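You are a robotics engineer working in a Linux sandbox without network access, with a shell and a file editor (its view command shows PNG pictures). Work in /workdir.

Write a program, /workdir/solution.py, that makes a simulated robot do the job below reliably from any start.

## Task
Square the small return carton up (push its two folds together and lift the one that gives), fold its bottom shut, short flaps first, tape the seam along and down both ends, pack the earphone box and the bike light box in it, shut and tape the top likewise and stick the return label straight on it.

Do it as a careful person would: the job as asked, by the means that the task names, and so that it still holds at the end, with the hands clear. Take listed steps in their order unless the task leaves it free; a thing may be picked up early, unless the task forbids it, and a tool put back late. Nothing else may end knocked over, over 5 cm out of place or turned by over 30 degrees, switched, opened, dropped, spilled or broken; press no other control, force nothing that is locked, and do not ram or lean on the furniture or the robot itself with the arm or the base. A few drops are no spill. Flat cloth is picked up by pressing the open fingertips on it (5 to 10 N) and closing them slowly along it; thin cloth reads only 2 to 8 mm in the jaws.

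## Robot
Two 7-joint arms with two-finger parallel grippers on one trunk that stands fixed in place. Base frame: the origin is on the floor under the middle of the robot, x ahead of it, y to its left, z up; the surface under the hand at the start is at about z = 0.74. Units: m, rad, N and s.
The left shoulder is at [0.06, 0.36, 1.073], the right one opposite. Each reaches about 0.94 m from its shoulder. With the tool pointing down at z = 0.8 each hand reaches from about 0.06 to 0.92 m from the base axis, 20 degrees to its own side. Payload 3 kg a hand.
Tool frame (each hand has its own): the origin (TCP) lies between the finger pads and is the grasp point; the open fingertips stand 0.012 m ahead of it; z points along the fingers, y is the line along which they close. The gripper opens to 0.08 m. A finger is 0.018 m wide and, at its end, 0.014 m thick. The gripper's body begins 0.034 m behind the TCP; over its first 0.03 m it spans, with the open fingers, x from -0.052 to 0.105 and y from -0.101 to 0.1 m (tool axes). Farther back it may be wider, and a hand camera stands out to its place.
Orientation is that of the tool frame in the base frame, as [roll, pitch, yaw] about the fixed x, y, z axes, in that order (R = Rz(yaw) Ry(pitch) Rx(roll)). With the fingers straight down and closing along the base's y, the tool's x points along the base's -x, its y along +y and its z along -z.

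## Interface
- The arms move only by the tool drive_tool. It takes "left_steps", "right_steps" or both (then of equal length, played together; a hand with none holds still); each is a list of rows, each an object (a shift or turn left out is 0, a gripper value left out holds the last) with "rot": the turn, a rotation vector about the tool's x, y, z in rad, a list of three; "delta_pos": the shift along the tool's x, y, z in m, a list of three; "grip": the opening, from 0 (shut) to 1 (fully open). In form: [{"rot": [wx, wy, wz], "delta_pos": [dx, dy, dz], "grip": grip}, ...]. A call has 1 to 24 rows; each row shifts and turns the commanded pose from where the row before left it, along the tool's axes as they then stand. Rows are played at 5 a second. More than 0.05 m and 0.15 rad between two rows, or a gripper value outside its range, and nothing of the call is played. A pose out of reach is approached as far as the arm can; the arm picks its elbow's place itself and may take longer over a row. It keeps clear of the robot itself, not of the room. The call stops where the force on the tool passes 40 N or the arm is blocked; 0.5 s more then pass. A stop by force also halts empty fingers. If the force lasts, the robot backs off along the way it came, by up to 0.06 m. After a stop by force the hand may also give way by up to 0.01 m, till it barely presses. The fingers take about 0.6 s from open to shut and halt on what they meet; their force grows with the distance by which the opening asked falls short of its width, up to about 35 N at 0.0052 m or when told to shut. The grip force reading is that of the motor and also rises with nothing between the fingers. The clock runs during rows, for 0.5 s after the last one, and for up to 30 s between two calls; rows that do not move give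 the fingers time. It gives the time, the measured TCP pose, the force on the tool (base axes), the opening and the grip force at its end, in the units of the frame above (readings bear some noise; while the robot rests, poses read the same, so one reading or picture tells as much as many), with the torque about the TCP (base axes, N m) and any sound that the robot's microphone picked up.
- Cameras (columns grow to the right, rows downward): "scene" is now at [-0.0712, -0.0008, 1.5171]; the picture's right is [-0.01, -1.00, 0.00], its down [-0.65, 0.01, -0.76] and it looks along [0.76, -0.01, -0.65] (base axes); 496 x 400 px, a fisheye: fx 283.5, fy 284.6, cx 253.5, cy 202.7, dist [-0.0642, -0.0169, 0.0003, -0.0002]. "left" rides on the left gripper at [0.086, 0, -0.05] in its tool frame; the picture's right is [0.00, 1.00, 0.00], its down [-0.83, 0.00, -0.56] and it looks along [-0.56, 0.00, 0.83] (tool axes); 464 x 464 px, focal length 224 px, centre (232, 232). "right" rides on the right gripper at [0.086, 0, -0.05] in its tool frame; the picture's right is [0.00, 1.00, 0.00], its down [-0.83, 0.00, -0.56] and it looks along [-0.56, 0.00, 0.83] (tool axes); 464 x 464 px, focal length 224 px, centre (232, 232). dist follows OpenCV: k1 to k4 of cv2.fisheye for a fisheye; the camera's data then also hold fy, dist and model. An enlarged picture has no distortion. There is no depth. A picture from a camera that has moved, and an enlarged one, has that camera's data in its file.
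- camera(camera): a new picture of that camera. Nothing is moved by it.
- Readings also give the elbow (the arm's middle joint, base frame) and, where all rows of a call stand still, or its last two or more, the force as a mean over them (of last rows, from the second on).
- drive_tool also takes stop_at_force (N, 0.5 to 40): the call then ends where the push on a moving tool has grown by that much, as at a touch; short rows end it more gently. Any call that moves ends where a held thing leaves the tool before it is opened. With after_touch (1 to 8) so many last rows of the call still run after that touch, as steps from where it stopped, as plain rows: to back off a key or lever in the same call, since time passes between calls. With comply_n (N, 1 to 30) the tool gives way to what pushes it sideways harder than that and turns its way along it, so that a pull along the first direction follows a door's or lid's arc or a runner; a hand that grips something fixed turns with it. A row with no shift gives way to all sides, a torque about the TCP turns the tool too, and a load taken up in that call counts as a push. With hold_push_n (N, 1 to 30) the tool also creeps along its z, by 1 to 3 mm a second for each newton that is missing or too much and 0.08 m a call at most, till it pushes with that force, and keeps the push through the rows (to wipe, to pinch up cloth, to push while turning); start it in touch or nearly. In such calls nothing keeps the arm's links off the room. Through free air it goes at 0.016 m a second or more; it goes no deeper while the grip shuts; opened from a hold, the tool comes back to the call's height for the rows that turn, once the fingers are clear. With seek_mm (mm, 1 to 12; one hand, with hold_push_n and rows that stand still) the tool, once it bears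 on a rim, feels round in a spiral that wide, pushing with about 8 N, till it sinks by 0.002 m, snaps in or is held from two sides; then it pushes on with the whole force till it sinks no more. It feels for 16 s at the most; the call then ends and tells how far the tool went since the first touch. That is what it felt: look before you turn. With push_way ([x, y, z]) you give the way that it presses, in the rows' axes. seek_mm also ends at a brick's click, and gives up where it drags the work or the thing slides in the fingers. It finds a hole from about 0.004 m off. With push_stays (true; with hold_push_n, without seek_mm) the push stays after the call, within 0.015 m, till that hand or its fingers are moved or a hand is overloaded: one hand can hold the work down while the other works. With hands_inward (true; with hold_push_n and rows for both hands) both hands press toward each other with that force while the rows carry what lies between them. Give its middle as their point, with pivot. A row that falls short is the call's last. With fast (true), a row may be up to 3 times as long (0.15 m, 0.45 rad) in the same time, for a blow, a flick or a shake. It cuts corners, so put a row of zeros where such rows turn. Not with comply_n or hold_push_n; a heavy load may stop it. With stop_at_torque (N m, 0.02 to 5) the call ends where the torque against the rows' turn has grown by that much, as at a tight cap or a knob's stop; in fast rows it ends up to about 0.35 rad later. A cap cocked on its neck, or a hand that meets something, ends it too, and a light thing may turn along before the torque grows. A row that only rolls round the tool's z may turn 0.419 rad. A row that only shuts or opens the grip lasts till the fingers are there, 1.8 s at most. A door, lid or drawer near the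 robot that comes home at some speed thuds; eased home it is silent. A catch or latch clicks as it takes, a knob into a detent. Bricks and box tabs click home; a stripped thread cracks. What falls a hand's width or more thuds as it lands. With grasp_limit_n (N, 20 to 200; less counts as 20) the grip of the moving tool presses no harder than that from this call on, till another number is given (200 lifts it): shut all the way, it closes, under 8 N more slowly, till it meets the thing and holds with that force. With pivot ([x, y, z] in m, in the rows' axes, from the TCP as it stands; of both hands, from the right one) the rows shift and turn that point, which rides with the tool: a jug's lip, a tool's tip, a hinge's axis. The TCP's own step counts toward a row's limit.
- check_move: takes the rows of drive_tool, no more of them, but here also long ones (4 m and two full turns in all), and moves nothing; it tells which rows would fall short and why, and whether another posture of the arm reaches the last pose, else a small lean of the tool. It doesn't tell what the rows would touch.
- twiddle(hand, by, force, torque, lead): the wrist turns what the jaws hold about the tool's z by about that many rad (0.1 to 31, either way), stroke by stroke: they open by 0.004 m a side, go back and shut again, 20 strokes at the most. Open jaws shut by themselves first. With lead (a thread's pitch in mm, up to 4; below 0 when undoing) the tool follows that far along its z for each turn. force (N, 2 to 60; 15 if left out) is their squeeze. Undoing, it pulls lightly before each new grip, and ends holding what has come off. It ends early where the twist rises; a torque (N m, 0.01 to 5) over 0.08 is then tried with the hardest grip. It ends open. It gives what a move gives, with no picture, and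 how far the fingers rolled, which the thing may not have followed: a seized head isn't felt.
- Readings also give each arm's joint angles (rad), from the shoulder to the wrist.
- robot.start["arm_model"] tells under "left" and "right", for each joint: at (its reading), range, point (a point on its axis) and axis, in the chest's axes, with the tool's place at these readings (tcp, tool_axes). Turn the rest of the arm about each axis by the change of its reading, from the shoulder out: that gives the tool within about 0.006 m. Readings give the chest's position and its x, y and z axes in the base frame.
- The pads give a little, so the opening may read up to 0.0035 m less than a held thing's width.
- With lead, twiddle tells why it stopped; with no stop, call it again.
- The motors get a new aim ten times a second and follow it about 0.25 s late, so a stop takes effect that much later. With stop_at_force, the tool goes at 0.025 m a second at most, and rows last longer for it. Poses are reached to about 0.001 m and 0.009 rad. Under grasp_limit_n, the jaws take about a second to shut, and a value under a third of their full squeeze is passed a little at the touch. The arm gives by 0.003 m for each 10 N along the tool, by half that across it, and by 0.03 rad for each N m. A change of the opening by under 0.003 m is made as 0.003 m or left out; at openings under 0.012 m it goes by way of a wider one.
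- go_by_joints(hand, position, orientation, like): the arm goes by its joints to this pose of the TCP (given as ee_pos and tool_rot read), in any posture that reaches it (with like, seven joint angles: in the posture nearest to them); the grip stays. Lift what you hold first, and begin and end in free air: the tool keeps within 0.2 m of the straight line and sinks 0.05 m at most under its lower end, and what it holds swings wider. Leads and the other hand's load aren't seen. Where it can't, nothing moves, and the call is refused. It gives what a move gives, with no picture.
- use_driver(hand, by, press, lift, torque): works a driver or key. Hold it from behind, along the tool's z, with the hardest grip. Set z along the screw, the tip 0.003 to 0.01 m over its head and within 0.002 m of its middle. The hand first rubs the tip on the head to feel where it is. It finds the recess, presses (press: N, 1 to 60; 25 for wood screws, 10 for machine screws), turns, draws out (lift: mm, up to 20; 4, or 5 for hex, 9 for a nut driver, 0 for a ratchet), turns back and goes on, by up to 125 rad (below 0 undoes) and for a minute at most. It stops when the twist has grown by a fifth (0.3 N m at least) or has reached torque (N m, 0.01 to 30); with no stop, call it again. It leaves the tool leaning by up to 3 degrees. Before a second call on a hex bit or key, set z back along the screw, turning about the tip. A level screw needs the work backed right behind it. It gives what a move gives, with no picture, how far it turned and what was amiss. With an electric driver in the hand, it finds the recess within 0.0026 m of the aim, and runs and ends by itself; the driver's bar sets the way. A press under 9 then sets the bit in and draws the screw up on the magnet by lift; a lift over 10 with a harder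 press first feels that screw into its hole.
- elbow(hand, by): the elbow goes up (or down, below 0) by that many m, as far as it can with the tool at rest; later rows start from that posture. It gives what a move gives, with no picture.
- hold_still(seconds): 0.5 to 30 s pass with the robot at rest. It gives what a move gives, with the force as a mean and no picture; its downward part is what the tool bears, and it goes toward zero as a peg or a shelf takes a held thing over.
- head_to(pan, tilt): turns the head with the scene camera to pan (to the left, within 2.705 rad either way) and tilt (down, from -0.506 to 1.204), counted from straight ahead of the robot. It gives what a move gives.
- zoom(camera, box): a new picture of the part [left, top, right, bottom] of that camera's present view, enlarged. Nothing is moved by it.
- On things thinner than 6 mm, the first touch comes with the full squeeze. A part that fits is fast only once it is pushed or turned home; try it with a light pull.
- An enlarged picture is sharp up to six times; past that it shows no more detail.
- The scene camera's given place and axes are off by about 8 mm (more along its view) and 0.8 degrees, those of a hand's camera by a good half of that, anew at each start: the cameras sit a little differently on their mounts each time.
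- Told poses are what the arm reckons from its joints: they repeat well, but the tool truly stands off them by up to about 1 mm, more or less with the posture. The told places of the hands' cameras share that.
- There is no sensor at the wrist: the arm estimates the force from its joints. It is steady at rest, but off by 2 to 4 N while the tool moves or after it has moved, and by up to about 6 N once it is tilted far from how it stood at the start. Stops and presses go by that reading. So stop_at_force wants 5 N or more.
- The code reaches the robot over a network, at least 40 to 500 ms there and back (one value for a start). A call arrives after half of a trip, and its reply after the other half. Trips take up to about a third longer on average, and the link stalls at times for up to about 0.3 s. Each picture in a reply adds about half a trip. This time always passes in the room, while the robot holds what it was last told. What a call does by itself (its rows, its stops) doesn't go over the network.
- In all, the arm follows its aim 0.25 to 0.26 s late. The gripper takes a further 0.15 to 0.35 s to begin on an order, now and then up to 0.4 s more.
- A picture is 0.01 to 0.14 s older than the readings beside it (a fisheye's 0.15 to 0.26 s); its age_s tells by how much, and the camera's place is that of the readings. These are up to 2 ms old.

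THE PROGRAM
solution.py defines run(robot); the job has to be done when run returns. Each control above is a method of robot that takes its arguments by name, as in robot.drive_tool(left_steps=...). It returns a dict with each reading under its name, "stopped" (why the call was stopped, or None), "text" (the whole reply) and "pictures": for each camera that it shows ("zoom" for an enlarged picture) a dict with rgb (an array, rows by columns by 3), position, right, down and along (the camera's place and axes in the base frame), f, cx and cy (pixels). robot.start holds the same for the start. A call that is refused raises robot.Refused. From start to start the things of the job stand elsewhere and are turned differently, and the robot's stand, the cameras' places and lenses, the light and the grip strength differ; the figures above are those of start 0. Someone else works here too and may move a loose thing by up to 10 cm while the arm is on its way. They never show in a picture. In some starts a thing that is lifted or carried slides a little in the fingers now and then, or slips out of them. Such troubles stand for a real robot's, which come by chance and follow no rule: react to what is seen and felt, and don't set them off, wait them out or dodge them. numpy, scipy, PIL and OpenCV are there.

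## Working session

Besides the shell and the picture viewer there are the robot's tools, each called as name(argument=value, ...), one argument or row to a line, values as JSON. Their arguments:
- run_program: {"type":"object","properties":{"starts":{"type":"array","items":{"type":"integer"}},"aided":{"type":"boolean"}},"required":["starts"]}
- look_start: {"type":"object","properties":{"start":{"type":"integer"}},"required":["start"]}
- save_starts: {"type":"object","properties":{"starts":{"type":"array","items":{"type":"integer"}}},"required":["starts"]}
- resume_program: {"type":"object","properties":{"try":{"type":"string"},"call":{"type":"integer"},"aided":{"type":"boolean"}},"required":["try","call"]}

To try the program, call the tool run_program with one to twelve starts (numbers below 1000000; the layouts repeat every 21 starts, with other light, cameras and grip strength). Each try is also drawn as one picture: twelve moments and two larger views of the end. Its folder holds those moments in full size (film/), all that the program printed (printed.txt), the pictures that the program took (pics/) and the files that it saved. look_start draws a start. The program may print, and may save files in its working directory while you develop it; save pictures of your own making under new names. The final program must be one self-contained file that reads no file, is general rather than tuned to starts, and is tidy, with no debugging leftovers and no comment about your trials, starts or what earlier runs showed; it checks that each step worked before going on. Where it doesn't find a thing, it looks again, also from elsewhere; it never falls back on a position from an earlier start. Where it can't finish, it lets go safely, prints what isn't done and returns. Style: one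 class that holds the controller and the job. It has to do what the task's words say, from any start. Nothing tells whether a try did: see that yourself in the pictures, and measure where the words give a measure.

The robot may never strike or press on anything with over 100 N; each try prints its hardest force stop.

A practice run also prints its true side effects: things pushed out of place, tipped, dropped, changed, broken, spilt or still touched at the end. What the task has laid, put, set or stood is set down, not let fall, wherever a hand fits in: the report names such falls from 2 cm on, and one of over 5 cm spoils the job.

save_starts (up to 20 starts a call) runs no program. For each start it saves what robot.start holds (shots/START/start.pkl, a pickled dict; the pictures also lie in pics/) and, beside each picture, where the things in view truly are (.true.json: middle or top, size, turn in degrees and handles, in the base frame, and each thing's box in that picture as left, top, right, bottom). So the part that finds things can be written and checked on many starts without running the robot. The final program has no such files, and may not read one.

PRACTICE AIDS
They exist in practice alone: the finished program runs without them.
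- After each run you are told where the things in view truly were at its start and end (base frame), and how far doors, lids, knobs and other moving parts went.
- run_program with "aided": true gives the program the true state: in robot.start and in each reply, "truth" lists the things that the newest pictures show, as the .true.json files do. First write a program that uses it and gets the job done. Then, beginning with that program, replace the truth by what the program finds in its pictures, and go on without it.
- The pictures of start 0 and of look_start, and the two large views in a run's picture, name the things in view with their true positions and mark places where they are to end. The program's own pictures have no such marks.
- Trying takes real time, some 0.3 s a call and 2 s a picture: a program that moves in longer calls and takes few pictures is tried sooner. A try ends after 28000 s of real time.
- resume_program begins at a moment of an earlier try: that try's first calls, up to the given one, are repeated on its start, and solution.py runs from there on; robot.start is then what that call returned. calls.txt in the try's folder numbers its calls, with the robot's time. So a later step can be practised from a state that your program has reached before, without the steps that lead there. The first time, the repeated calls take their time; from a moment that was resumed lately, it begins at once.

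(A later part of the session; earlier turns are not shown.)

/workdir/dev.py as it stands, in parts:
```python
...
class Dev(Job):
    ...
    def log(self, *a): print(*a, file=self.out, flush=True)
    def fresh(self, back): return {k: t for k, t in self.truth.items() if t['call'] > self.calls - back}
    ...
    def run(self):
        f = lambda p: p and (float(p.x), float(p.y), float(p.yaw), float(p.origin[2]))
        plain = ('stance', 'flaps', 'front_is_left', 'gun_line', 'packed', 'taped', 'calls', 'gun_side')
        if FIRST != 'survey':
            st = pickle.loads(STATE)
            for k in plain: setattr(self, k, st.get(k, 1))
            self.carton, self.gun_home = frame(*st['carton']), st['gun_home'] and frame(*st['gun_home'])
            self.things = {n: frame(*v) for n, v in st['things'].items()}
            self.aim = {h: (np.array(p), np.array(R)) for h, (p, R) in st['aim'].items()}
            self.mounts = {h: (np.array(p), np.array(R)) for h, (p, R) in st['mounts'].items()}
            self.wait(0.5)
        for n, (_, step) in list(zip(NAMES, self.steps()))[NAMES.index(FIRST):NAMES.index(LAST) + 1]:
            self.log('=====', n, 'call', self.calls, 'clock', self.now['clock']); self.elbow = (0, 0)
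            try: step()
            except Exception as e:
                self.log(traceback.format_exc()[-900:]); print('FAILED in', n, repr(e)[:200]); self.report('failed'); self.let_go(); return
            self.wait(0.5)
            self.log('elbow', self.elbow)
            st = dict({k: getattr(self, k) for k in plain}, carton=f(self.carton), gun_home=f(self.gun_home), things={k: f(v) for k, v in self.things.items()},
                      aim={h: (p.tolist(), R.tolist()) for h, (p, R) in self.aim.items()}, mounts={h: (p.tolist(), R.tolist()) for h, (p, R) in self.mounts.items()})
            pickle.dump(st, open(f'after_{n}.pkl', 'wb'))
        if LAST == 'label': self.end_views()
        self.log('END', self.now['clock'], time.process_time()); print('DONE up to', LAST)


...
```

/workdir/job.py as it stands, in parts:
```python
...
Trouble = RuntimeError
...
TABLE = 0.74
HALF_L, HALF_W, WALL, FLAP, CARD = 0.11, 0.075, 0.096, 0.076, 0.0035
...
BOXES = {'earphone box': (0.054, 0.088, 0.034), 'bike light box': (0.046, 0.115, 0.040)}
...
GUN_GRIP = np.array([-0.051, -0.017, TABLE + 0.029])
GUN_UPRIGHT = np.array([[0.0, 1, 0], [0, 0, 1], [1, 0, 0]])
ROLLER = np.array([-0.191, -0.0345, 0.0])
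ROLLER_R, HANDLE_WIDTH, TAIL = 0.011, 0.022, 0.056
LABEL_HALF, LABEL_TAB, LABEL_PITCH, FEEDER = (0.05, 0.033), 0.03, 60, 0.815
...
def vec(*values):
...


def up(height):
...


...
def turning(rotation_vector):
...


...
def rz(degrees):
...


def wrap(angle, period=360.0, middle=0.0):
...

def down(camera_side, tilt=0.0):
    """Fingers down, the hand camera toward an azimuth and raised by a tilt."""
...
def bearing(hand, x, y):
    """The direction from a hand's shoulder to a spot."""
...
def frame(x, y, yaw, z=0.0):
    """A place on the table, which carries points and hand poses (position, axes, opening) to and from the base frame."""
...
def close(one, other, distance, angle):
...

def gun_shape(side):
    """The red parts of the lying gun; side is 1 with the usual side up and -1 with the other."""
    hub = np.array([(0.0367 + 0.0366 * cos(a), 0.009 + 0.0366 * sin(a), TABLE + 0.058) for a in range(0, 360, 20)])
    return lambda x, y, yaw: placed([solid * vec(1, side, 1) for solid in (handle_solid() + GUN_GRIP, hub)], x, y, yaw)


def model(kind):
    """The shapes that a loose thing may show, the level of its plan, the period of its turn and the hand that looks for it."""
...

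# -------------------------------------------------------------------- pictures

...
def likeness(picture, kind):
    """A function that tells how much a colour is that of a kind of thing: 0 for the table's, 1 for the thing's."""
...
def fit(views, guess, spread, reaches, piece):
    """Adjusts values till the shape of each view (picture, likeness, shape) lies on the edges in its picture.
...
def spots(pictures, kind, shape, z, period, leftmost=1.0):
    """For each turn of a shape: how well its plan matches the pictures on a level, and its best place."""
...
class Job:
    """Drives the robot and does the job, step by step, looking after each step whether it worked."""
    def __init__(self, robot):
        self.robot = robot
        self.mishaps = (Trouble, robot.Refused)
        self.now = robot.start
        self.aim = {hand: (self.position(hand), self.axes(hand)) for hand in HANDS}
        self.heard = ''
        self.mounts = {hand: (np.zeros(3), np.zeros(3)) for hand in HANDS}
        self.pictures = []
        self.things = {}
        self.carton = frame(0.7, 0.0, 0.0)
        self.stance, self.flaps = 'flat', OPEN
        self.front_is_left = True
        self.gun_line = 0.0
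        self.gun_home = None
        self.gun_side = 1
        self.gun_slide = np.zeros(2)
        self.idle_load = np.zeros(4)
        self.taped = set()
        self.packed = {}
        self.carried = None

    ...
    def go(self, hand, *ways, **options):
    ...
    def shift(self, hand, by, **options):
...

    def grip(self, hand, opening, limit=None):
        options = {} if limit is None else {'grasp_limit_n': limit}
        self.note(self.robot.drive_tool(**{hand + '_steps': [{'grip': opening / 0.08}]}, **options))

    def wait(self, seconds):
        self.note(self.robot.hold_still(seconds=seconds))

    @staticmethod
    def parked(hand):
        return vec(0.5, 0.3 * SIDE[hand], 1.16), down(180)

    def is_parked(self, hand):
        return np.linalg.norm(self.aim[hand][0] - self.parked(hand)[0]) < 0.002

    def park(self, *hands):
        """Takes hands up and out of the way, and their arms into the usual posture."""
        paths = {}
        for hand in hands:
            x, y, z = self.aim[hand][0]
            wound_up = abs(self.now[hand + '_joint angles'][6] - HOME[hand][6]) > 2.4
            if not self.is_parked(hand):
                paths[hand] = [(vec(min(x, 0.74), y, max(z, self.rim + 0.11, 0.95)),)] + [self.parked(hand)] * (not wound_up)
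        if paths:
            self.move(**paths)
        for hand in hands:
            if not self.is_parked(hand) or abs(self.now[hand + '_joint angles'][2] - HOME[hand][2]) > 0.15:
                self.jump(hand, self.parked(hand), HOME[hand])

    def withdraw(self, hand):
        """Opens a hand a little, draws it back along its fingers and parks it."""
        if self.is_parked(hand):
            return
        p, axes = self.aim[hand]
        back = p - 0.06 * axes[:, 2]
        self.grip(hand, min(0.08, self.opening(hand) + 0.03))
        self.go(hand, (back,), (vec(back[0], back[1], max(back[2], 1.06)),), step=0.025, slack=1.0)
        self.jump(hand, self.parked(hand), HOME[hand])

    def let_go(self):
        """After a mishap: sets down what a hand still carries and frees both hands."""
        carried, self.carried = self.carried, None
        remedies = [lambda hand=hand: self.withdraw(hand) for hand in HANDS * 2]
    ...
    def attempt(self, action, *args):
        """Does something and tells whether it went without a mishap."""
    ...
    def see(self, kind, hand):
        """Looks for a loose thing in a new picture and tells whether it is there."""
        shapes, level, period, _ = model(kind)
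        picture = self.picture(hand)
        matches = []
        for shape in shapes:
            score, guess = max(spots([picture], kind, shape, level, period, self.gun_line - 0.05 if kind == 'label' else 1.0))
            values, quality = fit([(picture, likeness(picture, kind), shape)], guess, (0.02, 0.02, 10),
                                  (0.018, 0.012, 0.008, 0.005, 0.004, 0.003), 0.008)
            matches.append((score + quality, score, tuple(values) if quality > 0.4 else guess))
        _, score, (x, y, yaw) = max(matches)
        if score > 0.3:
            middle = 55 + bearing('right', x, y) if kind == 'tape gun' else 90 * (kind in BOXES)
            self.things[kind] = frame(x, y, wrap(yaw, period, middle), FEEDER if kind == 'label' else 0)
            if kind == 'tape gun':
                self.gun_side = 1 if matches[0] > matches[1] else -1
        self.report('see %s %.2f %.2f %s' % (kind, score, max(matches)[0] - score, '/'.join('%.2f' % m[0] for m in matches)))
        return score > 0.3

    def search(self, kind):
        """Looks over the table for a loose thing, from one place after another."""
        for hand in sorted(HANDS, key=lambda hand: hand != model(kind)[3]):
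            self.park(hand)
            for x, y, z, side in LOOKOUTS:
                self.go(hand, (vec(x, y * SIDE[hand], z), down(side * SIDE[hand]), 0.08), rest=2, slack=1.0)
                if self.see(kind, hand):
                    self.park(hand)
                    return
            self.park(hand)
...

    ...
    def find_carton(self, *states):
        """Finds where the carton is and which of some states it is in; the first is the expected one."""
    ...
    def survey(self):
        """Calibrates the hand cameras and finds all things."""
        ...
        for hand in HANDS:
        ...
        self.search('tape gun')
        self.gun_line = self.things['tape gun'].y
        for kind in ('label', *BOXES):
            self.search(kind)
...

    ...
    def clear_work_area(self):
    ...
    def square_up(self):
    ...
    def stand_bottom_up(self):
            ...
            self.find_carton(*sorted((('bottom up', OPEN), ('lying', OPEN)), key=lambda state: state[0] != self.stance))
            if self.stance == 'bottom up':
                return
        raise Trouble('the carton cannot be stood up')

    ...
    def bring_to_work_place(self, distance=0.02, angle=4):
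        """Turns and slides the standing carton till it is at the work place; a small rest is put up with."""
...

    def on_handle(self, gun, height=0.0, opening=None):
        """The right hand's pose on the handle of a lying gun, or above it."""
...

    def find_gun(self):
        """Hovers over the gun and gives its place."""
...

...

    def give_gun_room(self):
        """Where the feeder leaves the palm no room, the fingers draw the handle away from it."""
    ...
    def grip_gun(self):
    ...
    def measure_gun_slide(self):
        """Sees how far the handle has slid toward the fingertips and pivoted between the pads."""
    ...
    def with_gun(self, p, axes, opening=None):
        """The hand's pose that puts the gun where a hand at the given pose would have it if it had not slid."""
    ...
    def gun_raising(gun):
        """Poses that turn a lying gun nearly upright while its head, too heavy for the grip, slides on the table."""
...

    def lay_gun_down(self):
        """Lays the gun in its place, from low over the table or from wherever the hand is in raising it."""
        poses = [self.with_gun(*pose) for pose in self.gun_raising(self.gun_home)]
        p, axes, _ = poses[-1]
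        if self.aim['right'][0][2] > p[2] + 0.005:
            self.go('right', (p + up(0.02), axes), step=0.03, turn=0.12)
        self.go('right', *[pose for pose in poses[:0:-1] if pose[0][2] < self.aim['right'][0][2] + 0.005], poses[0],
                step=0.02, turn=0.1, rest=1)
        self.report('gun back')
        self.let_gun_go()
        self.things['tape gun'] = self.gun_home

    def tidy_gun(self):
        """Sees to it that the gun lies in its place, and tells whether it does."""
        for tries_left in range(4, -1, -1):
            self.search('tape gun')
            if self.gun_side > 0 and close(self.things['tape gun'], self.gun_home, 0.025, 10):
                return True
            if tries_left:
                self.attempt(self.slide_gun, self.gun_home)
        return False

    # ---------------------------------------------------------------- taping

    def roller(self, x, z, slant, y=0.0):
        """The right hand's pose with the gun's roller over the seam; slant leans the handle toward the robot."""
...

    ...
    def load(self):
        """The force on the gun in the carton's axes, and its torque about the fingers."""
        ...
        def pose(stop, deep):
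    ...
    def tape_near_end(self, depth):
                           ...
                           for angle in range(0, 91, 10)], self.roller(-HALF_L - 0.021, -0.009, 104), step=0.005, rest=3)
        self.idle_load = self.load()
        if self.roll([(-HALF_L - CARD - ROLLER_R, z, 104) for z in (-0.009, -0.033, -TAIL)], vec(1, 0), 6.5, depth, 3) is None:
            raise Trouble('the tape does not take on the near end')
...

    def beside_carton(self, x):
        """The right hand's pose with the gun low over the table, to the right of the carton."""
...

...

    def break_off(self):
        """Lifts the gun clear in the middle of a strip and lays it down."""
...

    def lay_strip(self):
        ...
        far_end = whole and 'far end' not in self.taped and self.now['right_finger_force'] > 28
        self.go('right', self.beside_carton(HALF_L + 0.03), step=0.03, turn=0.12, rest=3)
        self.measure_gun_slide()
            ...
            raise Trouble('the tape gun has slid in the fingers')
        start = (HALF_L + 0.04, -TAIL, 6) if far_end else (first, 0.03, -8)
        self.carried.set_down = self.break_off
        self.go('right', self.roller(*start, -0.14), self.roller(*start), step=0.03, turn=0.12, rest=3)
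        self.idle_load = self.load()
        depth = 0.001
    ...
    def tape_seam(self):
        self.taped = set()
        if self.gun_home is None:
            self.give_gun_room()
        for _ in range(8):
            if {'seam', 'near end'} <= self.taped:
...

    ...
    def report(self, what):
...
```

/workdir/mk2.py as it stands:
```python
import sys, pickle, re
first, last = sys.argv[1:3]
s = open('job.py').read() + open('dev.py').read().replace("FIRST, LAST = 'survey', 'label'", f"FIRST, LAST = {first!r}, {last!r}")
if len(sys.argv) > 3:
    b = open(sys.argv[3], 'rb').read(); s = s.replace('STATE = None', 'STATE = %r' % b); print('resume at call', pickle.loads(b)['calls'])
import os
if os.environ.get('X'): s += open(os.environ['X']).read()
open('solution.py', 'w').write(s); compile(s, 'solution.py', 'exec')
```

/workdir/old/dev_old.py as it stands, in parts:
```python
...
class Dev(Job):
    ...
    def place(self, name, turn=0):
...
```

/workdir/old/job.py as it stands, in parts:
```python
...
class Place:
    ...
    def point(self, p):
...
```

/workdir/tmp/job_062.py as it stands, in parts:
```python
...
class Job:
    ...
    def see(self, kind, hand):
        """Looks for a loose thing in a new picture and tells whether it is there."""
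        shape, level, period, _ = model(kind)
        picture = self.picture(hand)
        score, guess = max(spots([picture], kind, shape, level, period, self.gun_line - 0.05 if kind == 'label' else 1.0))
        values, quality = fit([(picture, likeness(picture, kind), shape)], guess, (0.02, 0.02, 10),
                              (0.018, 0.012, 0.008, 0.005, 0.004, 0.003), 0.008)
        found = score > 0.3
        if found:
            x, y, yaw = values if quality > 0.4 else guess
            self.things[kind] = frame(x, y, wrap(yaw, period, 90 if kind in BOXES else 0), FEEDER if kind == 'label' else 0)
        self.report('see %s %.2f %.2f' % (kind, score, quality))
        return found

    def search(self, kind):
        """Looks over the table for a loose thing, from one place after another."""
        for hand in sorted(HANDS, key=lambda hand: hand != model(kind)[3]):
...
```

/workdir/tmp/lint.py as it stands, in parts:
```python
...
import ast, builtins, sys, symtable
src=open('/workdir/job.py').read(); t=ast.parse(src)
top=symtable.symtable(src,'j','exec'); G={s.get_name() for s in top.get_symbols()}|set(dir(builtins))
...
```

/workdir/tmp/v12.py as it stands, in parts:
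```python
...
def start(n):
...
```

View /workdir/tmp/a.png

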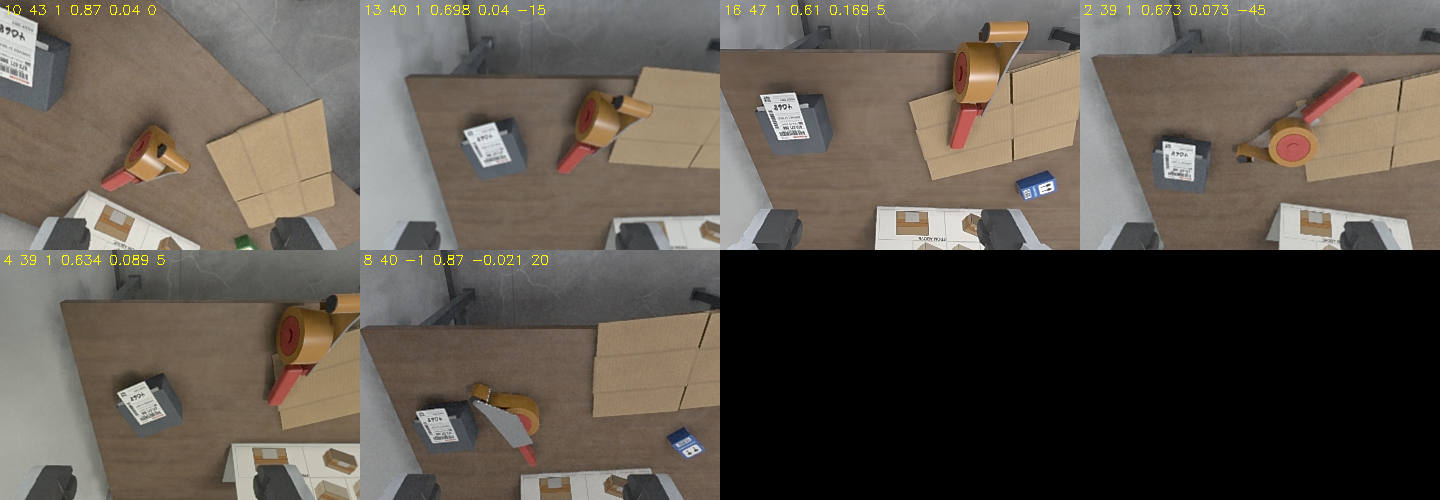

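```bash
cd /workdir && for d in runs/063_start*; do echo -n "$(basename $d): "; grep -h "see tape gun\|DROP" $d/log.txt | awk '{if($1=="DROP")printf "| "; else printf "%s,%s(%s) ",$6,$7,$8}'; echo; done; python3 - <<'EOF'
import sys; sys.path.insert(0,'/workdir')
from job import *
np.set_printoptions(precision=3,suppress=True)
for p,A in Job.gun_raising(frame(.75,-.25,0))[-4:]: print(p,p+A@ROLLER,'handle',A[:,0],'z',A[:,2])
EOF
```

```text
063_start10: 0.63,1.00(1.63/0.93:) 0.66,1.00(1.66/1.06:) 0.65,1.00(1.65/1.07:) | 0.23,0.29(0.50/0.53:) 0.31,0.34(0.65/0.64:) 0.23,0.28(0.49/0.51:) 0.32,0.30(0.62/0.57:) 0.15,0.17(0.32/0.32:) 0.23,0.32(0.55/0.46:) 0.32,0.30(0.63/0.62:) 0.17,0.20(0.36/0.33:) 0.23,0.29(0.52/0.46:) 0.32,0.28(0.56/0.60:) 0.23,0.32(0.55/0.48:) 0.33,0.26(0.57/0.58:) 0.27,0.28(0.55/0.46:) 0.22,0.30(0.53/0.47:) 0.32,0.30(0.63/0.59:) 0.15,0.23(0.38/0.29:) 0.22,0.28(0.50/0.45:) 0.33,0.34(0.66/0.67:) 0.26,0.28(0.54/0.45:) 0.23,0.24(0.47/0.47:) 0.33,0.32(0.61/0.65:) 0.25,0.28(0.53/0.45:) 0.22,0.30(0.53/0.45:) 0.32,0.29(0.61/0.62:) 0.22,0.29(0.52/0.47:) 0.33,0.30(0.60/0.63:) 0.27,0.29(0.56/0.46:) 0.23,0.26(0.48/0.41:) 0.33,0.32(0.62/0.65:) 0.25,0.28(0.53/0.49:) 0.22,0.28(0.51/0.45:) 0.32,0.27(0.57/0.59:) 0.26,0.24(0.51/0.45:) 0.22,0.27(0.49/0.45:) 0.32,0.27(0.59/0.58:) 0.15,0.19(0.33/0.35:) 0.22,0.28(0.50/0.43:) 0.33,0.30(0.59/0.63:) 0.23,0.27(0.49/0.45:) 0.32,0.27(0.58/0.59:) 0.22,0.24(0.46/0.40:) 0.32,0.27(0.58/0.59:) 
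063_start13: 0.57,0.94(1.51/0.93:) 0.65,1.00(1.65/1.08:) 0.66,1.00(1.66/1.09:) | 0.38,0.30(0.68/0.58:) 0.38,0.26(0.63/0.58:) 0.12,0.13(0.26/0.23:) 0.37,0.30(0.68/0.58:) 0.12,0.12(0.24/0.21:) 0.38,0.30(0.69/0.61:) 0.12,0.16(0.28/0.21:) 0.37,0.28(0.65/0.62:) 0.12,0.12(0.24/0.23:) 0.37,0.29(0.64/0.67:) 0.37,0.27(0.63/0.64:) 0.26,0.26(0.51/0.42:) 0.38,0.32(0.70/0.63:) 0.39,0.29(0.68/0.62:) 0.37,0.29(0.67/0.64:) 0.11,0.10(0.21/0.21:) 0.38,0.30(0.68/0.64:) 0.11,0.23(0.35/0.22:) 0.37,0.29(0.66/0.61:) 0.11,0.12(0.20/0.23:) 0.38,0.29(0.68/0.63:) 0.11,0.10(0.19/0.21:) 0.37,0.27(0.64/0.64:) 0.38,0.28(0.66/0.60:) 
063_start16: 0.63,1.00(1.63/1.01:) 0.66,1.00(1.66/1.08:) 0.66,1.00(1.66/1.06:) 0.65,1.00(1.65/1.09:) | 0.35,0.28(0.63/0.48:) 0.35,0.28(0.63/0.48:) 0.35,0.26(0.61/0.47:) 0.22,0.23(0.45/0.43:) 0.36,0.28(0.64/0.47:) 0.36,0.27(0.63/0.49:) 0.22,0.22(0.44/0.43:) 0.36,0.26(0.62/0.48:) 0.22,0.23(0.45/0.42:) 0.35,0.27(0.62/0.50:) 0.36,0.27(0.63/0.47:) 0.22,0.24(0.46/0.42:) 0.36,0.24(0.60/0.48:) 0.22,0.26(0.47/0.42:) 0.36,0.24(0.60/0.46:) 0.36,0.22(0.58/0.51:) 
063_start2: 0.63,0.98(1.60/0.94:) 0.64,1.00(1.64/1.09:) 0.65,1.00(1.65/1.09:) | 0.61,0.90(1.51/0.85:) 0.61,0.90(1.51/0.86:) 0.63,0.88(1.51/0.91:) 0.61,0.99(1.60/0.99:) 0.66,1.00(1.66/1.08:) | 0.02,0.00(0.02/0.02:) 0.05,0.05(0.10/0.09:) 0.02,0.00(0.02/0.02:) 0.05,0.16(0.21/0.14:) 0.02,0.00(0.01/0.02:) 0.05,0.10(0.10/0.15:) 0.01,0.20(0.01/0.21:) 0.01,0.11(0.12/0.01:) 
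063_start4: 0.57,0.95(1.52/0.98:) 0.67,1.00(1.67/1.10:) 0.66,1.00(1.66/1.10:) | 0.39,0.30(0.69/0.59:) 0.39,0.29(0.68/0.65:) 0.17,0.18(0.33/0.35:) 0.38,0.28(0.66/0.66:) 0.24,0.27(0.51/0.43:) 0.39,0.30(0.70/0.69:) 0.39,0.28(0.66/0.67:) 0.24,0.26(0.50/0.43:) 0.39,0.32(0.67/0.71:) 0.24,0.27(0.51/0.42:) 0.39,0.30(0.69/0.67:) 0.17,0.19(0.34/0.35:) 0.39,0.30(0.69/0.68:) 0.17,0.25(0.31/0.42:) 0.39,0.27(0.65/0.59:) 0.39,0.27(0.66/0.60:) 0.39,0.29(0.68/0.60:) 0.17,0.19(0.33/0.36:) 0.39,0.28(0.67/0.60:) 0.40,0.27(0.66/0.64:) 
063_start8: 0.64,0.99(1.63/1.00:) 0.65,1.00(1.65/1.09:) 0.66,1.00(1.66/1.09:) | 0.31,0.17(0.42/0.48:) 
[ 0.694 -0.207  0.905] [ 0.791 -0.302  0.766] handle [-0.638  0.385  0.667] z [-0.28   0.691 -0.667]
[ 0.713 -0.209  0.921] [ 0.78  -0.302  0.764] handle [-0.504  0.407  0.762] z [-0.2    0.803 -0.561]
[ 0.742 -0.219  0.933] [ 0.78  -0.302  0.762] handle [-0.368  0.39   0.844] z [-0.088  0.889 -0.449]
[ 0.762 -0.232  0.941] [ 0.78  -0.302  0.76 ] handle [-0.266  0.349  0.899] z [ 0.02   0.934 -0.357]
```

```bash
cd /workdir && cat > ed.py <<'EOF'
class Ed:
    def __init__(s, f='/workdir/job.py'): s.f = f; s.s = open(f).read()
    def rep(s, a, b, n=1):
        assert s.s.count(a) == n, (a, s.s.count(a)); s.s = s.s.replace(a, b)
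    def cut(s, a, b, new):
        assert s.s.count(a) == 1, (a, s.s.count(a)); i = s.s.index(a); j = s.s.index(b, i); s.s = s.s[:i] + new + s.s[j:]
    def save(s): compile(s.s, s.f, 'exec'); open(s.f, 'w').write(s.s)
EOF
python3 - <<'EOF'
from ed import Ed
e=Ed(); old=open('tmp/job_062.py').read()
e.cut("def gun_shape(","# -------------------------------------------------------------------- pictures",old[old.index("def gun_shape("):old.index("# -------------------------------------------------------------------- pictures")])
e.cut("        shapes, level, period, _ = model(kind)","    def search(",'''        shape, level, period, _ = model(kind)
        picture = self.picture(hand)
        score, guess = max(spots([picture], kind, shape, level, period, self.gun_line - 0.05 if kind == 'label' else 1.0))
        values, quality = fit([(picture, likeness(picture, kind), shape)], guess, (0.02, 0.02, 10),
                              (0.018, 0.012, 0.008, 0.005, 0.004, 0.003), 0.008)
        found = score > 0.3 and (kind != 'tape gun' or score + quality > 1.05)
        if found:
            x, y, yaw = values if quality > 0.4 else guess
            middle = 55 + bearing('right', x, y) if kind == 'tape gun' else 90 * (kind in BOXES)
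            self.things[kind] = frame(x, y, wrap(yaw, period, middle), FEEDER if kind == 'label' else 0)
        self.report('see %s %.2f %.2f %s' % (kind, score, quality, found))
        return found

''')
e.rep("        self.gun_side = 1\n","")
e.cut("    def on_handle(","    def find_gun(",'''    @staticmethod
    def on_handle(gun, height=0.0, opening=None):
        """The right hand's pose on the handle of a lying gun, or above it."""
        return gun.pose(GUN_GRIP + up(height), down(180), opening)

''')
e.cut("    @staticmethod\n    def gun_raising","    def lay_gun_down(",'''    @staticmethod
    def gun_axes(turn):
        """The hand's axes some way through the turn of 120 degrees that takes the gun from lying to upright."""
        spin = Rotation.from_matrix(GUN_UPRIGHT @ down(180).T).as_rotvec(degrees=True)
        return rz(-0.45 * max(0, turn - 50)) @ turning(spin * turn / 120) @ down(180)

    def gun_raising(self, gun):
        """Poses that turn a lying gun nearly upright while its head, too heavy for the grip, slides on the table."""
        head = gun.point(GUN_GRIP + down(180) @ ROLLER) * vec(1, 1, 0)
        poses = [self.on_handle(gun)[:2]]
        for turn, share in zip((2, 6, 12, 20, 30, 40, 50, 60, 70, 80, GUN_LEAN), (0, 0, 0.03, 0.15, 0.35, 0.55, 0.75, 0.9, 1, 1, 1)):
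            axes = rz(gun.yaw * (1 - share)) @ self.gun_axes(turn)
            lean = np.hypot(*axes[:2, 2])
            height = max(-0.029 * axes[2, 2] + 0.006 * lean, -0.025 * axes[2, 2] + ROLLER_R * lean)
            poses.append((head + vec((0.78 - head[0]) * share, 0, TABLE + height + 0.001) - axes @ ROLLER, axes))
        return poses

    def take_gun(self):
        self.grip_gun()
        self.carried = SimpleNamespace(hand='right', set_down=self.lay_gun_down)
        self.go('right', *self.gun_raising(self.things['tape gun'])[1:], step=0.02, turn=0.1)
        self.shift('right', up(0.03), step=0.015, rest=2)
        self.measure_gun_slide()
        if np.any(abs(self.gun_slide) > (0.009, 4.5)):
            raise Trouble('the tape gun has slid in the fingers')

''')
e.rep("ROLLER_R, HANDLE_WIDTH, TAIL = 0.011, 0.022, 0.056","ROLLER_R, HANDLE_WIDTH, GUN_LEAN, TAIL = 0.011, 0.022, 88, 0.056")
e.cut("    def lay_gun_down(","        self.report('gun back')",'''    def lay_gun_down(self):
        """Lays the gun in its place, from the air or from wherever the hand is in raising it."""
        p, axes = self.gun_raising(self.gun_home)[-1]
        if self.aim['right'][0][2] > p[2] + 0.01:
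            self.go('right', (p + up(0.03), axes), step=0.03, turn=0.12, rest=2)
            self.measure_gun_slide()
        poses = [self.with_gun(*pose) for pose in self.gun_raising(self.gun_home)]
        self.go('right', *[pose for pose in poses[:0:-1] if pose[0][2] < self.aim['right'][0][2] + 0.005], poses[0],
                step=0.02, turn=0.1, rest=1)
''')
e.cut("        for tries_left in range(4, -1, -1):\n            self.search('tape gun')","    # ---------------------------------------------------------------- taping",'''        for tries_left in range(4, -1, -1):
            if not self.attempt(self.search, 'tape gun'):
                break
            if close(self.things['tape gun'], self.gun_home, 0.025, 10):
                return True
            if tries_left:
                self.attempt(self.slide_gun, self.gun_home)
        print('The tape gun is not back in its place.')
        return False

''')
e.cut("    def beside_carton(","    def break_off(",'''    def carrying(self, x, y, z):
        """The right hand's pose with the roller at a point by the carton and the gun leaning toward its flat side."""
        return self.carton.point(vec(x, y, self.rim + z)) - self.gun_axes(GUN_LEAN) @ ROLLER, self.gun_axes(GUN_LEAN)

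    def leave_carton(self):
        self.go('right', self.carrying(-0.04, -0.17, 0.03), step=0.03, turn=0.12)
        self.lay_gun_down()

''')
e.cut("        self.go('right', self.beside_carton(HALF_L + 0.03)","        self.idle_load = self.load()\n        depth",'''        start = (HALF_L + 0.04, -TAIL, 6) if far_end else (first, 0.03, -8)
        self.carried.set_down = self.break_off
        self.go('right', self.carrying(HALF_L + 0.06, -0.17, start[1]), self.roller(*start), step=0.03, turn=0.12, rest=3)
''')
e.rep("""        if self.gun_home is None:
            self.give_gun_room()
""","""        if self.stance == 'bottom up':
            self.attempt(self.give_gun_room)
""")
e.rep("""        self.gun_line = self.things['tape gun'].y
""","""        self.gun_home = self.things['tape gun']
        self.gun_line = self.gun_home.y
""")
e.save()
e=Ed('dev.py'); e.rep(", 'gun_side')",")"); e.save()
EOF
python3 tmp/lint.py
cat > x_drop.py <<'EOF'


def run(robot):
    d = Dev(robot); d.survey(); d.clear_work_area(); d.square_up(); d.stand_bottom_up(); d.give_gun_room()
    rng = np.random.default_rng(int(abs(d.gun_home.x) * 1e6))
    for n in range(7):
        if n in (0, 1):
            d.log('DROP by sliding'); d.attempt(d.slide_gun, frame(0.8, d.gun_home.y + 0.03, (-100, 200)[n] + rng.uniform(-15, 15)))
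        else:
            if not d.attempt(d.take_gun):
                if not d.tidy_gun(): return
                continue
            k = rng.integers(4)
            if k == 1: d.go('right', d.carrying(HALF_L + 0.06, -0.17, -TAIL), step=0.03)
            if k >= 2: d.go('right', d.carrying(*[(0.0, -0.175, 0.01), (0.1, -0.19, -0.05)][k - 2]), step=0.03)
            d.log('DROP', k)
            d.grip('right', 0.05); d.wait(1); d.carried = None
            d.let_go()
        ok = d.attempt(d.search, 'tape gun'); g = d.things['tape gun']
        if not ok: d.picture('right')
        d.log('   LANDED', d.calls, int(ok), round(g.x, 3), round(g.y - d.gun_home.y, 3), round(g.yaw), d.fresh(3).get('red tape gun'))
        if not ok or not d.tidy_gun(): d.log('STUCK'); return
        d.find_carton(); d.bring_to_work_place()
EOF
X=x_drop.py python3 mk2.py survey label
```

```text
missing attrs set() unused {'set_down', 'run', '__init__'}
unused globals {'run'}
long lines [826]
```

run_program(
  starts=[1,7,8,15],
)

```text
start 1: the program crashed; ended at 221 s after 125 calls; force stops 0; side effects: none; picture: runs/064_start1/film.png
truly, at the start (base frame, m): small return carton middle [0.658, 0.227, 0.742], turned -62.0 degrees; earphone box middle [0.612, 0.441, 0.757], turned 65.0 degrees; small return carton inside top [0.621, 0.207, 0.818], turned -62.0 degrees; bike light box middle [0.643, 0.555, 0.76], turned -48.0 degrees; return label middle [0.635, -0.325, 0.815], turned -113.0 degrees; small return carton back bottom flap middle [0.653, 0.055, 0.751], turned to 0.0 degrees (shut 90.0, open 0.0); small return carton left bottom flap middle [0.569, 0.219, 0.748], turned to 0.0 degrees (shut 90.0, open 0.0); small return carton left wall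 middle [0.642, 0.258, 0.748], turned to 2.0 degrees (shut 90.0, open 0.0); small return carton front bottom flap middle [0.582, 0.187, 0.742], turned to 0.0 degrees (shut 90.0, open 0.0); small return carton back wall middle [0.729, 0.095, 0.751], turned to 178.0 degrees (shut 90.0, open 0.0); small return carton left top flap middle [0.714, 0.297, 0.748], turned to 0.0 degrees (shut 90.0, open 0.0); small return carton back top flap middle [0.805, 0.136, 0.751], turned to 0.0 degrees (shut 90.0, open 0.0); small return carton front top flap middle [0.734, 0.268, 0.742], turned to 0.0 degrees (shut 90.0, open 0.0)
truly, at the end (base frame, m): small return carton middle [0.658, 0.227, 0.742], turned -62.0 degrees; earphone box middle [0.76, 0.498, 0.757], turned 0.0 degrees; small return carton inside top [0.621, 0.207, 0.818], turned -62.0 degrees; bike light box middle [0.643, 0.555, 0.76], turned -48.0 degrees; return label middle [0.635, -0.325, 0.815], turned -113.0 degrees; small return carton back bottom flap middle [0.653, 0.055, 0.751], turned to 0.0 degrees (shut 90.0, open 0.0); small return carton left wall middle [0.642, 0.258, 0.748], turned to 2.0 degrees (shut 90.0, open 0.0); small return carton left bottom flap middle [0.569, 0.219, 0.748], turned to 0.0 degrees (shut 90.0, open 0.0); small return carton front bottom flap middle [0.582, 0.187, 0.742], turned to 0.0 degrees (shut 90.0, open 0.0); small return carton left top flap middle [0.714, 0.297, 0.748], turned to 0.0 degrees (shut 90.0, open 0.0); small return carton back wall middle [0.729, 0.095, 0.751], turned to 178.0 degrees (shut 90.0, open 0.0); small return carton front top flap middle [0.734, 0.268, 0.742], turned to 0.0 degrees (shut 90.0, open 0.0); small return carton back top flap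 middle [0.805, 0.136, 0.751], turned to 0.0 degrees (shut 90.0, open 0.0); red tape gun middle [0.799, -0.153, 0.769], turned -10.0 degrees
truly, parts that move: small return carton back bottom flap turns from 90 (shut) to 0 (open) degrees: 0 at the start, 0 to 0 on the way, 0 at the end; small return carton left bottom flap turns from 90 (shut) to 0 (open) degrees: 0 at the start, 0 to 0 on the way, 0 at the end; small return carton left wall turns from 90 (shut) to 0 (open) degrees: 2 at the start, 2 to 2 on the way, 2 at the end; small return carton front bottom flap turns from 90 (shut) to 0 (open) degrees: 0 at the start, 0 to 0 on the way, 0 at the end; small return carton back wall turns from 90 (shut) to 0 (open) degrees: 178 at the start, 178 to 178 on the way, 178 at the end; small return carton left top flap turns from 90 (shut) to 0 (open) degrees: 0 at the start, 0 to 0 on the way, 0 at the end; small return carton back top flap turns from 90 (shut) to 0 (open) degrees: 0 at the start, 0 to 0 on the way, 0 at the end; small return carton front top flap turns from 90 (shut) to 0 (open) degrees: 0 at the start, 0 to 0 on the way, 0 at the end
Mishap: the right hand cannot reach its aim
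Mishap: the right hand cannot reach its aim
Mishap: the right hand cannot reach its aim
Mishap: the right hand cannot reach its aim
Mishap: the right hand cannot reach its aim
Mishap: the right hand cannot reach its aim
Mishap: the right hand cannot reach its aim
Traceback (most recent call last):
  File "solution.py", line 1617, in run
    d = Dev(robot); d.survey(); d.clear_work_area(); d.square_up(); d.stand_bottom_up(); d.give_gun_room()
                                                     ~~~~~~~~~~~^^
  File "solution.py", line 771, in square_up
    raise Trouble('the carton does not stay square')
RuntimeError: the carton does not stay square

start 7: the program ran to its end; ended at 332 s after 153 calls; force stops 0; side effects: none; picture: runs/064_start7/film.png
truly, at the start (base frame, m): small return carton middle [0.678, 0.144, 0.742], turned -95.0 degrees; earphone box middle [0.599, 0.476, 0.757], turned 149.0 degrees; small return carton inside top [0.636, 0.147, 0.818], turned -95.0 degrees; bike light box middle [0.845, 0.339, 0.76], turned 141.0 degrees; return label middle [0.738, -0.375, 0.815], turned -90.0 degrees; small return carton back bottom flap middle [0.58, 0.002, 0.751], turned to 0.0 degrees (shut 90.0, open 0.0); small return carton left bottom flap middle [0.599, 0.186, 0.748], turned to 0.0 degrees (shut 90.0, open 0.0); small return carton back wall middle [0.666, -0.006, 0.751], turned to 178.0 degrees (shut 90.0, open 0.0); small return carton left wall middle [0.681, 0.179, 0.748], turned to 2.0 degrees (shut 90.0, open 0.0); small return carton front bottom flap middle [0.592, 0.151, 0.742], turned to 0.0 degrees (shut 90.0, open 0.0); small return carton left top flap middle [0.763, 0.172, 0.748], turned to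 0.0 degrees (shut 90.0, open 0.0); small return carton back top flap middle [0.752, -0.013, 0.751], turned to 0.0 degrees (shut 90.0, open 0.0); red tape gun middle [0.719, -0.212, 0.769], turned 0.0 degrees; small return carton front top flap middle [0.764, 0.137, 0.742], turned to 0.0 degrees (shut 90.0, open 0.0)
truly, at the end (base frame, m): small return carton middle [0.653, 0.236, 0.864], turned 177.0 degrees; earphone box middle [0.599, 0.476, 0.757], turned 149.0 degrees; small return carton inside top [0.649, 0.159, 0.906], turned 177.0 degrees; bike light box middle [0.76, 0.468, 0.76], turned -180.0 degrees; return label middle [0.738, -0.375, 0.815], turned -90.0 degrees; small return carton right bottom flap middle [0.528, 0.166, 0.946], turned to 0.0 degrees (shut 90.0, open 0.0); small return carton front bottom flap middle [0.653, 0.236, 0.95], turned to 0.1 degrees (shut 90.0, open 0.0); small return carton back bottom flap middle [0.625, 0.085, 0.95], turned to 1.5 degrees (shut 90.0, open 0.0); small return carton right wall middle [0.527, 0.166, 0.864], turned to 82.3 degrees (shut 90.0, open 0.0); small return carton left bottom flap middle [0.751, 0.154, 0.946], turned to -0.0 degrees (shut 90.0, open 0.0); small return carton back wall middle [0.625, 0.084, 0.864], turned to 97.7 degrees (shut 90.0, open 0.0); small return carton right top flap middle [0.528, 0.166, 0.782], turned to 0.0 degrees (shut 90.0, open 0.0); small return carton left wall middle [0.751, 0.154, 0.864], turned to 82.3 degrees (shut 90.0, open 0.0); small return carton front top flap middle [0.653, 0.235, 0.778], turned to 0.8 degrees (shut 90.0, open 0.0)
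truly, parts that move: small return carton back bottom flap turns from 90 (shut) to 0 (open) degrees: 0 at the start, -2.2 to 1.5 on the way, 1.5 at the end; small return carton left bottom flap turns from 90 (shut) to 0 (open) degrees: 0 at the start, 0 to 0 on the way, -0 at the end; small return carton back wall turns from 90 (shut) to 0 (open) degrees: 178 at the start, 45 to 178 on the way, 97.7 at the end; small return carton left wall turns from 90 (shut) to 0 (open) degrees: 2 at the start, 2 to 135 on the way, 82.3 at the end; small return carton front bottom flap turns from 90 (shut) to 0 (open) degrees: 0 at the start, 0 to 0.1 on the way, 0.1 at the end; small return carton left top flap turns from 90 (shut) to 0 (open) degrees: 0 at the start, 0 to 0 on the way, -0 at the end; small return carton back top flap turns from 90 (shut) to 0 (open) degrees: 0 at the start, 0 to 0.1 on the way, 0 at the end; small return carton front top flap turns from 90 (shut) to 0 (open) degrees: 0 at the start, 0 to 0.8 on the way, 0.8 at the end
Mishap: the right hand cannot reach its aim
Mishap: the right hand cannot reach its aim
Mishap: the right hand cannot reach its aim
Mishap: the right hand cannot reach its aim
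The tape gun is not back in its place.

start 8: the program crashed; ended at 132 s after 86 calls; force stops 1, the hardest at 55 N; side effects: none; picture: runs/064_start8/film.png
truly, at the start (base frame, m): small return carton middle [0.667, 0.074, 0.742], turned -80.0 degrees; earphone box middle [0.896, 0.134, 0.757], turned -43.0 degrees; small return carton inside top [0.625, 0.067, 0.818], turned -80.0 degrees; bike light box middle [0.772, 0.453, 0.76], turned -126.0 degrees; return label middle [0.779, -0.524, 0.815], turned -82.0 degrees; red tape gun middle [0.759, -0.287, 0.769], turned 6.0 degrees; small return carton right bottom flap middle [0.616, -0.123, 0.744], turned to -0.0 degrees (shut 90.0, open 0.0); small return carton back bottom flap middle [0.607, -0.089, 0.751], turned to 0.0 degrees (shut 90.0, open 0.0); small return carton back wall middle [0.692, -0.074, 0.751], turned to 178.0 degrees (shut 90.0, open 0.0); small return carton back top flap middle [0.777, -0.06, 0.751], turned to 0.0 degrees (shut 90.0, open 0.0); small return carton left bottom flap middle [0.58, 0.094, 0.748], turned to 0.0 degrees (shut 90.0, open 0.0); small return carton left wall middle [0.661, 0.108, 0.748], turned to 2.0 degrees (shut 90.0, open 0.0); small return carton front bottom flap middle [0.582, 0.059, 0.742], turned to 0.0 degrees (shut 90.0, open 0.0); label feeder middle [0.811, -0.52, 0.777], turned -82.0 degrees; small return carton left top flap middle [0.742, 0.122, 0.748], turned to 0.0 degrees (shut 90.0, open 0.0)
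truly, at the end (base frame, m): small return carton middle [0.667, 0.074, 0.742], turned -80.0 degrees; earphone box middle [0.91, 0.136, 0.757], turned -41.0 degrees; small return carton inside top [0.625, 0.067, 0.818], turned -80.0 degrees; bike light box middle [0.772, 0.453, 0.76], turned -126.0 degrees; return label middle [0.779, -0.524, 0.815], turned -82.0 degrees
truly, parts that move: small return carton right bottom flap turns from 90 (shut) to 0 (open) degrees: -0 at the start, -0 to -0 on the way, -0 at the end; small return carton back bottom flap turns from 90 (shut) to 0 (open) degrees: 0 at the start, 0 to 0 on the way, 0 at the end; small return carton back wall turns from 90 (shut) to 0 (open) degrees: 178 at the start, 178 to 178 on the way, 178 at the end; small return carton back top flap turns from 90 (shut) to 0 (open) degrees: 0 at the start, 0 to 0 on the way, 0 at the end; small return carton left bottom flap turns from 90 (shut) to 0 (open) degrees: 0 at the start, 0 to 0 on the way, 0 at the end; small return carton left wall turns from 90 (shut) to 0 (open) degrees: 2 at the start, 2 to 2 on the way, 2 at the end; small return carton front bottom flap turns from 90 (shut) to 0 (open) degrees: 0 at the start, 0 to 0 on the way, 0 at the end; small return carton left top flap turns from 90 (shut) to 0 (open) degrees: 0 at the start, 0 to 0 on the way, 0 at the end
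Mishap: the earphone box is not in the hand
Mishap: the left hand cannot reach its aim
Mishap: the left hand cannot reach its aim
Mishap: stopped in row 8 (left hand): the force on the tool passed its limit at 55 N (the readings are from after the stop); the commanded pose is now the measured one
Mishap: the left hand cannot reach its aim
Traceback (most recent call last):
  File "solution.py", line 1617, in run
    d = Dev(robot); d.survey(); d.clear_work_area(); d.square_up(); d.stand_bottom_up(); d.give_gun_room()
                                ~~~~~~~~~~~~~~~~~^^
  File "solution.py", line 705, in clear_work_area
    self.set_aside(name, self.box_row() - 0.03)
    ~~~~~~~~~~~~~~^^^^^^^^^^^^^^^^^^^^^^^^^^^^^
  File "solution.py", line 701, in set_aside
    raise Trouble('the %s cannot be set aside' % name)
RuntimeError: the earphone box cannot be set aside

start 15: the program ran to its end; ended at 616 s after 337 calls; force stops 0; side effects: none; picture: runs/064_start15/film.png
truly, at the start (base frame, m): small return carton middle [0.659, 0.18, 0.742], turned -85.0 degrees; earphone box middle [0.685, 0.417, 0.757], turned -38.0 degrees; small return carton inside top [0.617, 0.176, 0.818], turned -85.0 degrees; bike light box middle [0.935, 0.289, 0.76], turned 127.0 degrees; return label middle [0.759, -0.404, 0.815], turned -98.0 degrees; small return carton left wall middle [0.655, 0.215, 0.748], turned to 2.0 degrees (shut 90.0, open 0.0); small return carton left bottom flap middle [0.573, 0.207, 0.748], turned to 0.0 degrees (shut 90.0, open 0.0); small return carton left top flap middle [0.737, 0.223, 0.748], turned to 0.0 degrees (shut 90.0, open 0.0); small return carton front bottom flap middle [0.573, 0.172, 0.742], turned to 0.0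 degrees (shut 90.0, open 0.0); small return carton back bottom flap middle [0.587, 0.023, 0.751], turned to 0.0 degrees (shut 90.0, open 0.0); small return carton front top flap middle [0.745, 0.189, 0.742], turned to 0.0 degrees (shut 90.0, open 0.0); small return carton back wall middle [0.673, 0.031, 0.751], turned to 178.0 degrees (shut 90.0, open 0.0); small return carton back top flap middle [0.759, 0.039, 0.751], turned to 0.0 degrees (shut 90.0, open 0.0)
truly, at the end (base frame, m): small return carton middle [0.703, 0.092, 0.864], turned 165.0 degrees; earphone box middle [0.63, 0.461, 0.757], turned 0.0 degrees; small return carton inside top [0.683, 0.018, 0.906], turned 165.0 degrees; bike light box middle [0.758, 0.465, 0.76], turned -178.0 degrees; return label middle [0.759, -0.404, 0.815], turned -98.0 degrees; small return carton right bottom flap middle [0.562, 0.052, 0.946], turned to -0.0 degrees (shut 90.0, open 0.0); small return carton back bottom flap middle [0.637, -0.046, 0.95], turned to 1.2 degrees (shut 90.0, open 0.0); small return carton front bottom flap middle [0.703, 0.091, 0.95], turned to 1.1 degrees (shut 90.0, open 0.0); small return carton right wall middle [0.562, 0.052, 0.864], turned to 79.1 degrees (shut 90.0, open 0.0); small return carton back wall middle [0.637, -0.046, 0.864], turned to 100.9 degrees (shut 90.0, open 0.0)
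truly, parts that move: small return carton left wall turns from 90 (shut) to 0 (open) degrees: 2 at the start, 2 to 135 on the way, 79.1 at the end; small return carton left bottom flap turns from 90 (shut) to 0 (open) degrees: 0 at the start, 0 to 0 on the way, 0 at the end; small return carton left top flap turns from 90 (shut) to 0 (open) degrees: 0 at the start, 0 to 0 on the way, -0 at the end; small return carton front bottom flap turns from 90 (shut) to 0 (open) degrees: 0 at the start, 0 to 1.1 on the way, 1.1 at the end; small return carton back bottom flap turns from 90 (shut) to 0 (open) degrees: 0 at the start, -2.2 to 1.2 on the way, 1.2 at the end; small return carton front top flap turns from 90 (shut) to 0 (open) degrees: 0 at the start, 0 to 0.3 on the way, 0.2 at the end; small return carton back wall turns from 90 (shut) to 0 (open) degrees: 178 at the start, 45 to 178 on the way, 100.9 at the end; small return carton back top flap turns from 90 (shut) to 0 (open) degrees: 0 at the start, 0 to 0.2 on the way, 0.2 at the end
Mishap: the right hand cannot reach its aim
Mishap: the tape gun is not to be seen
```

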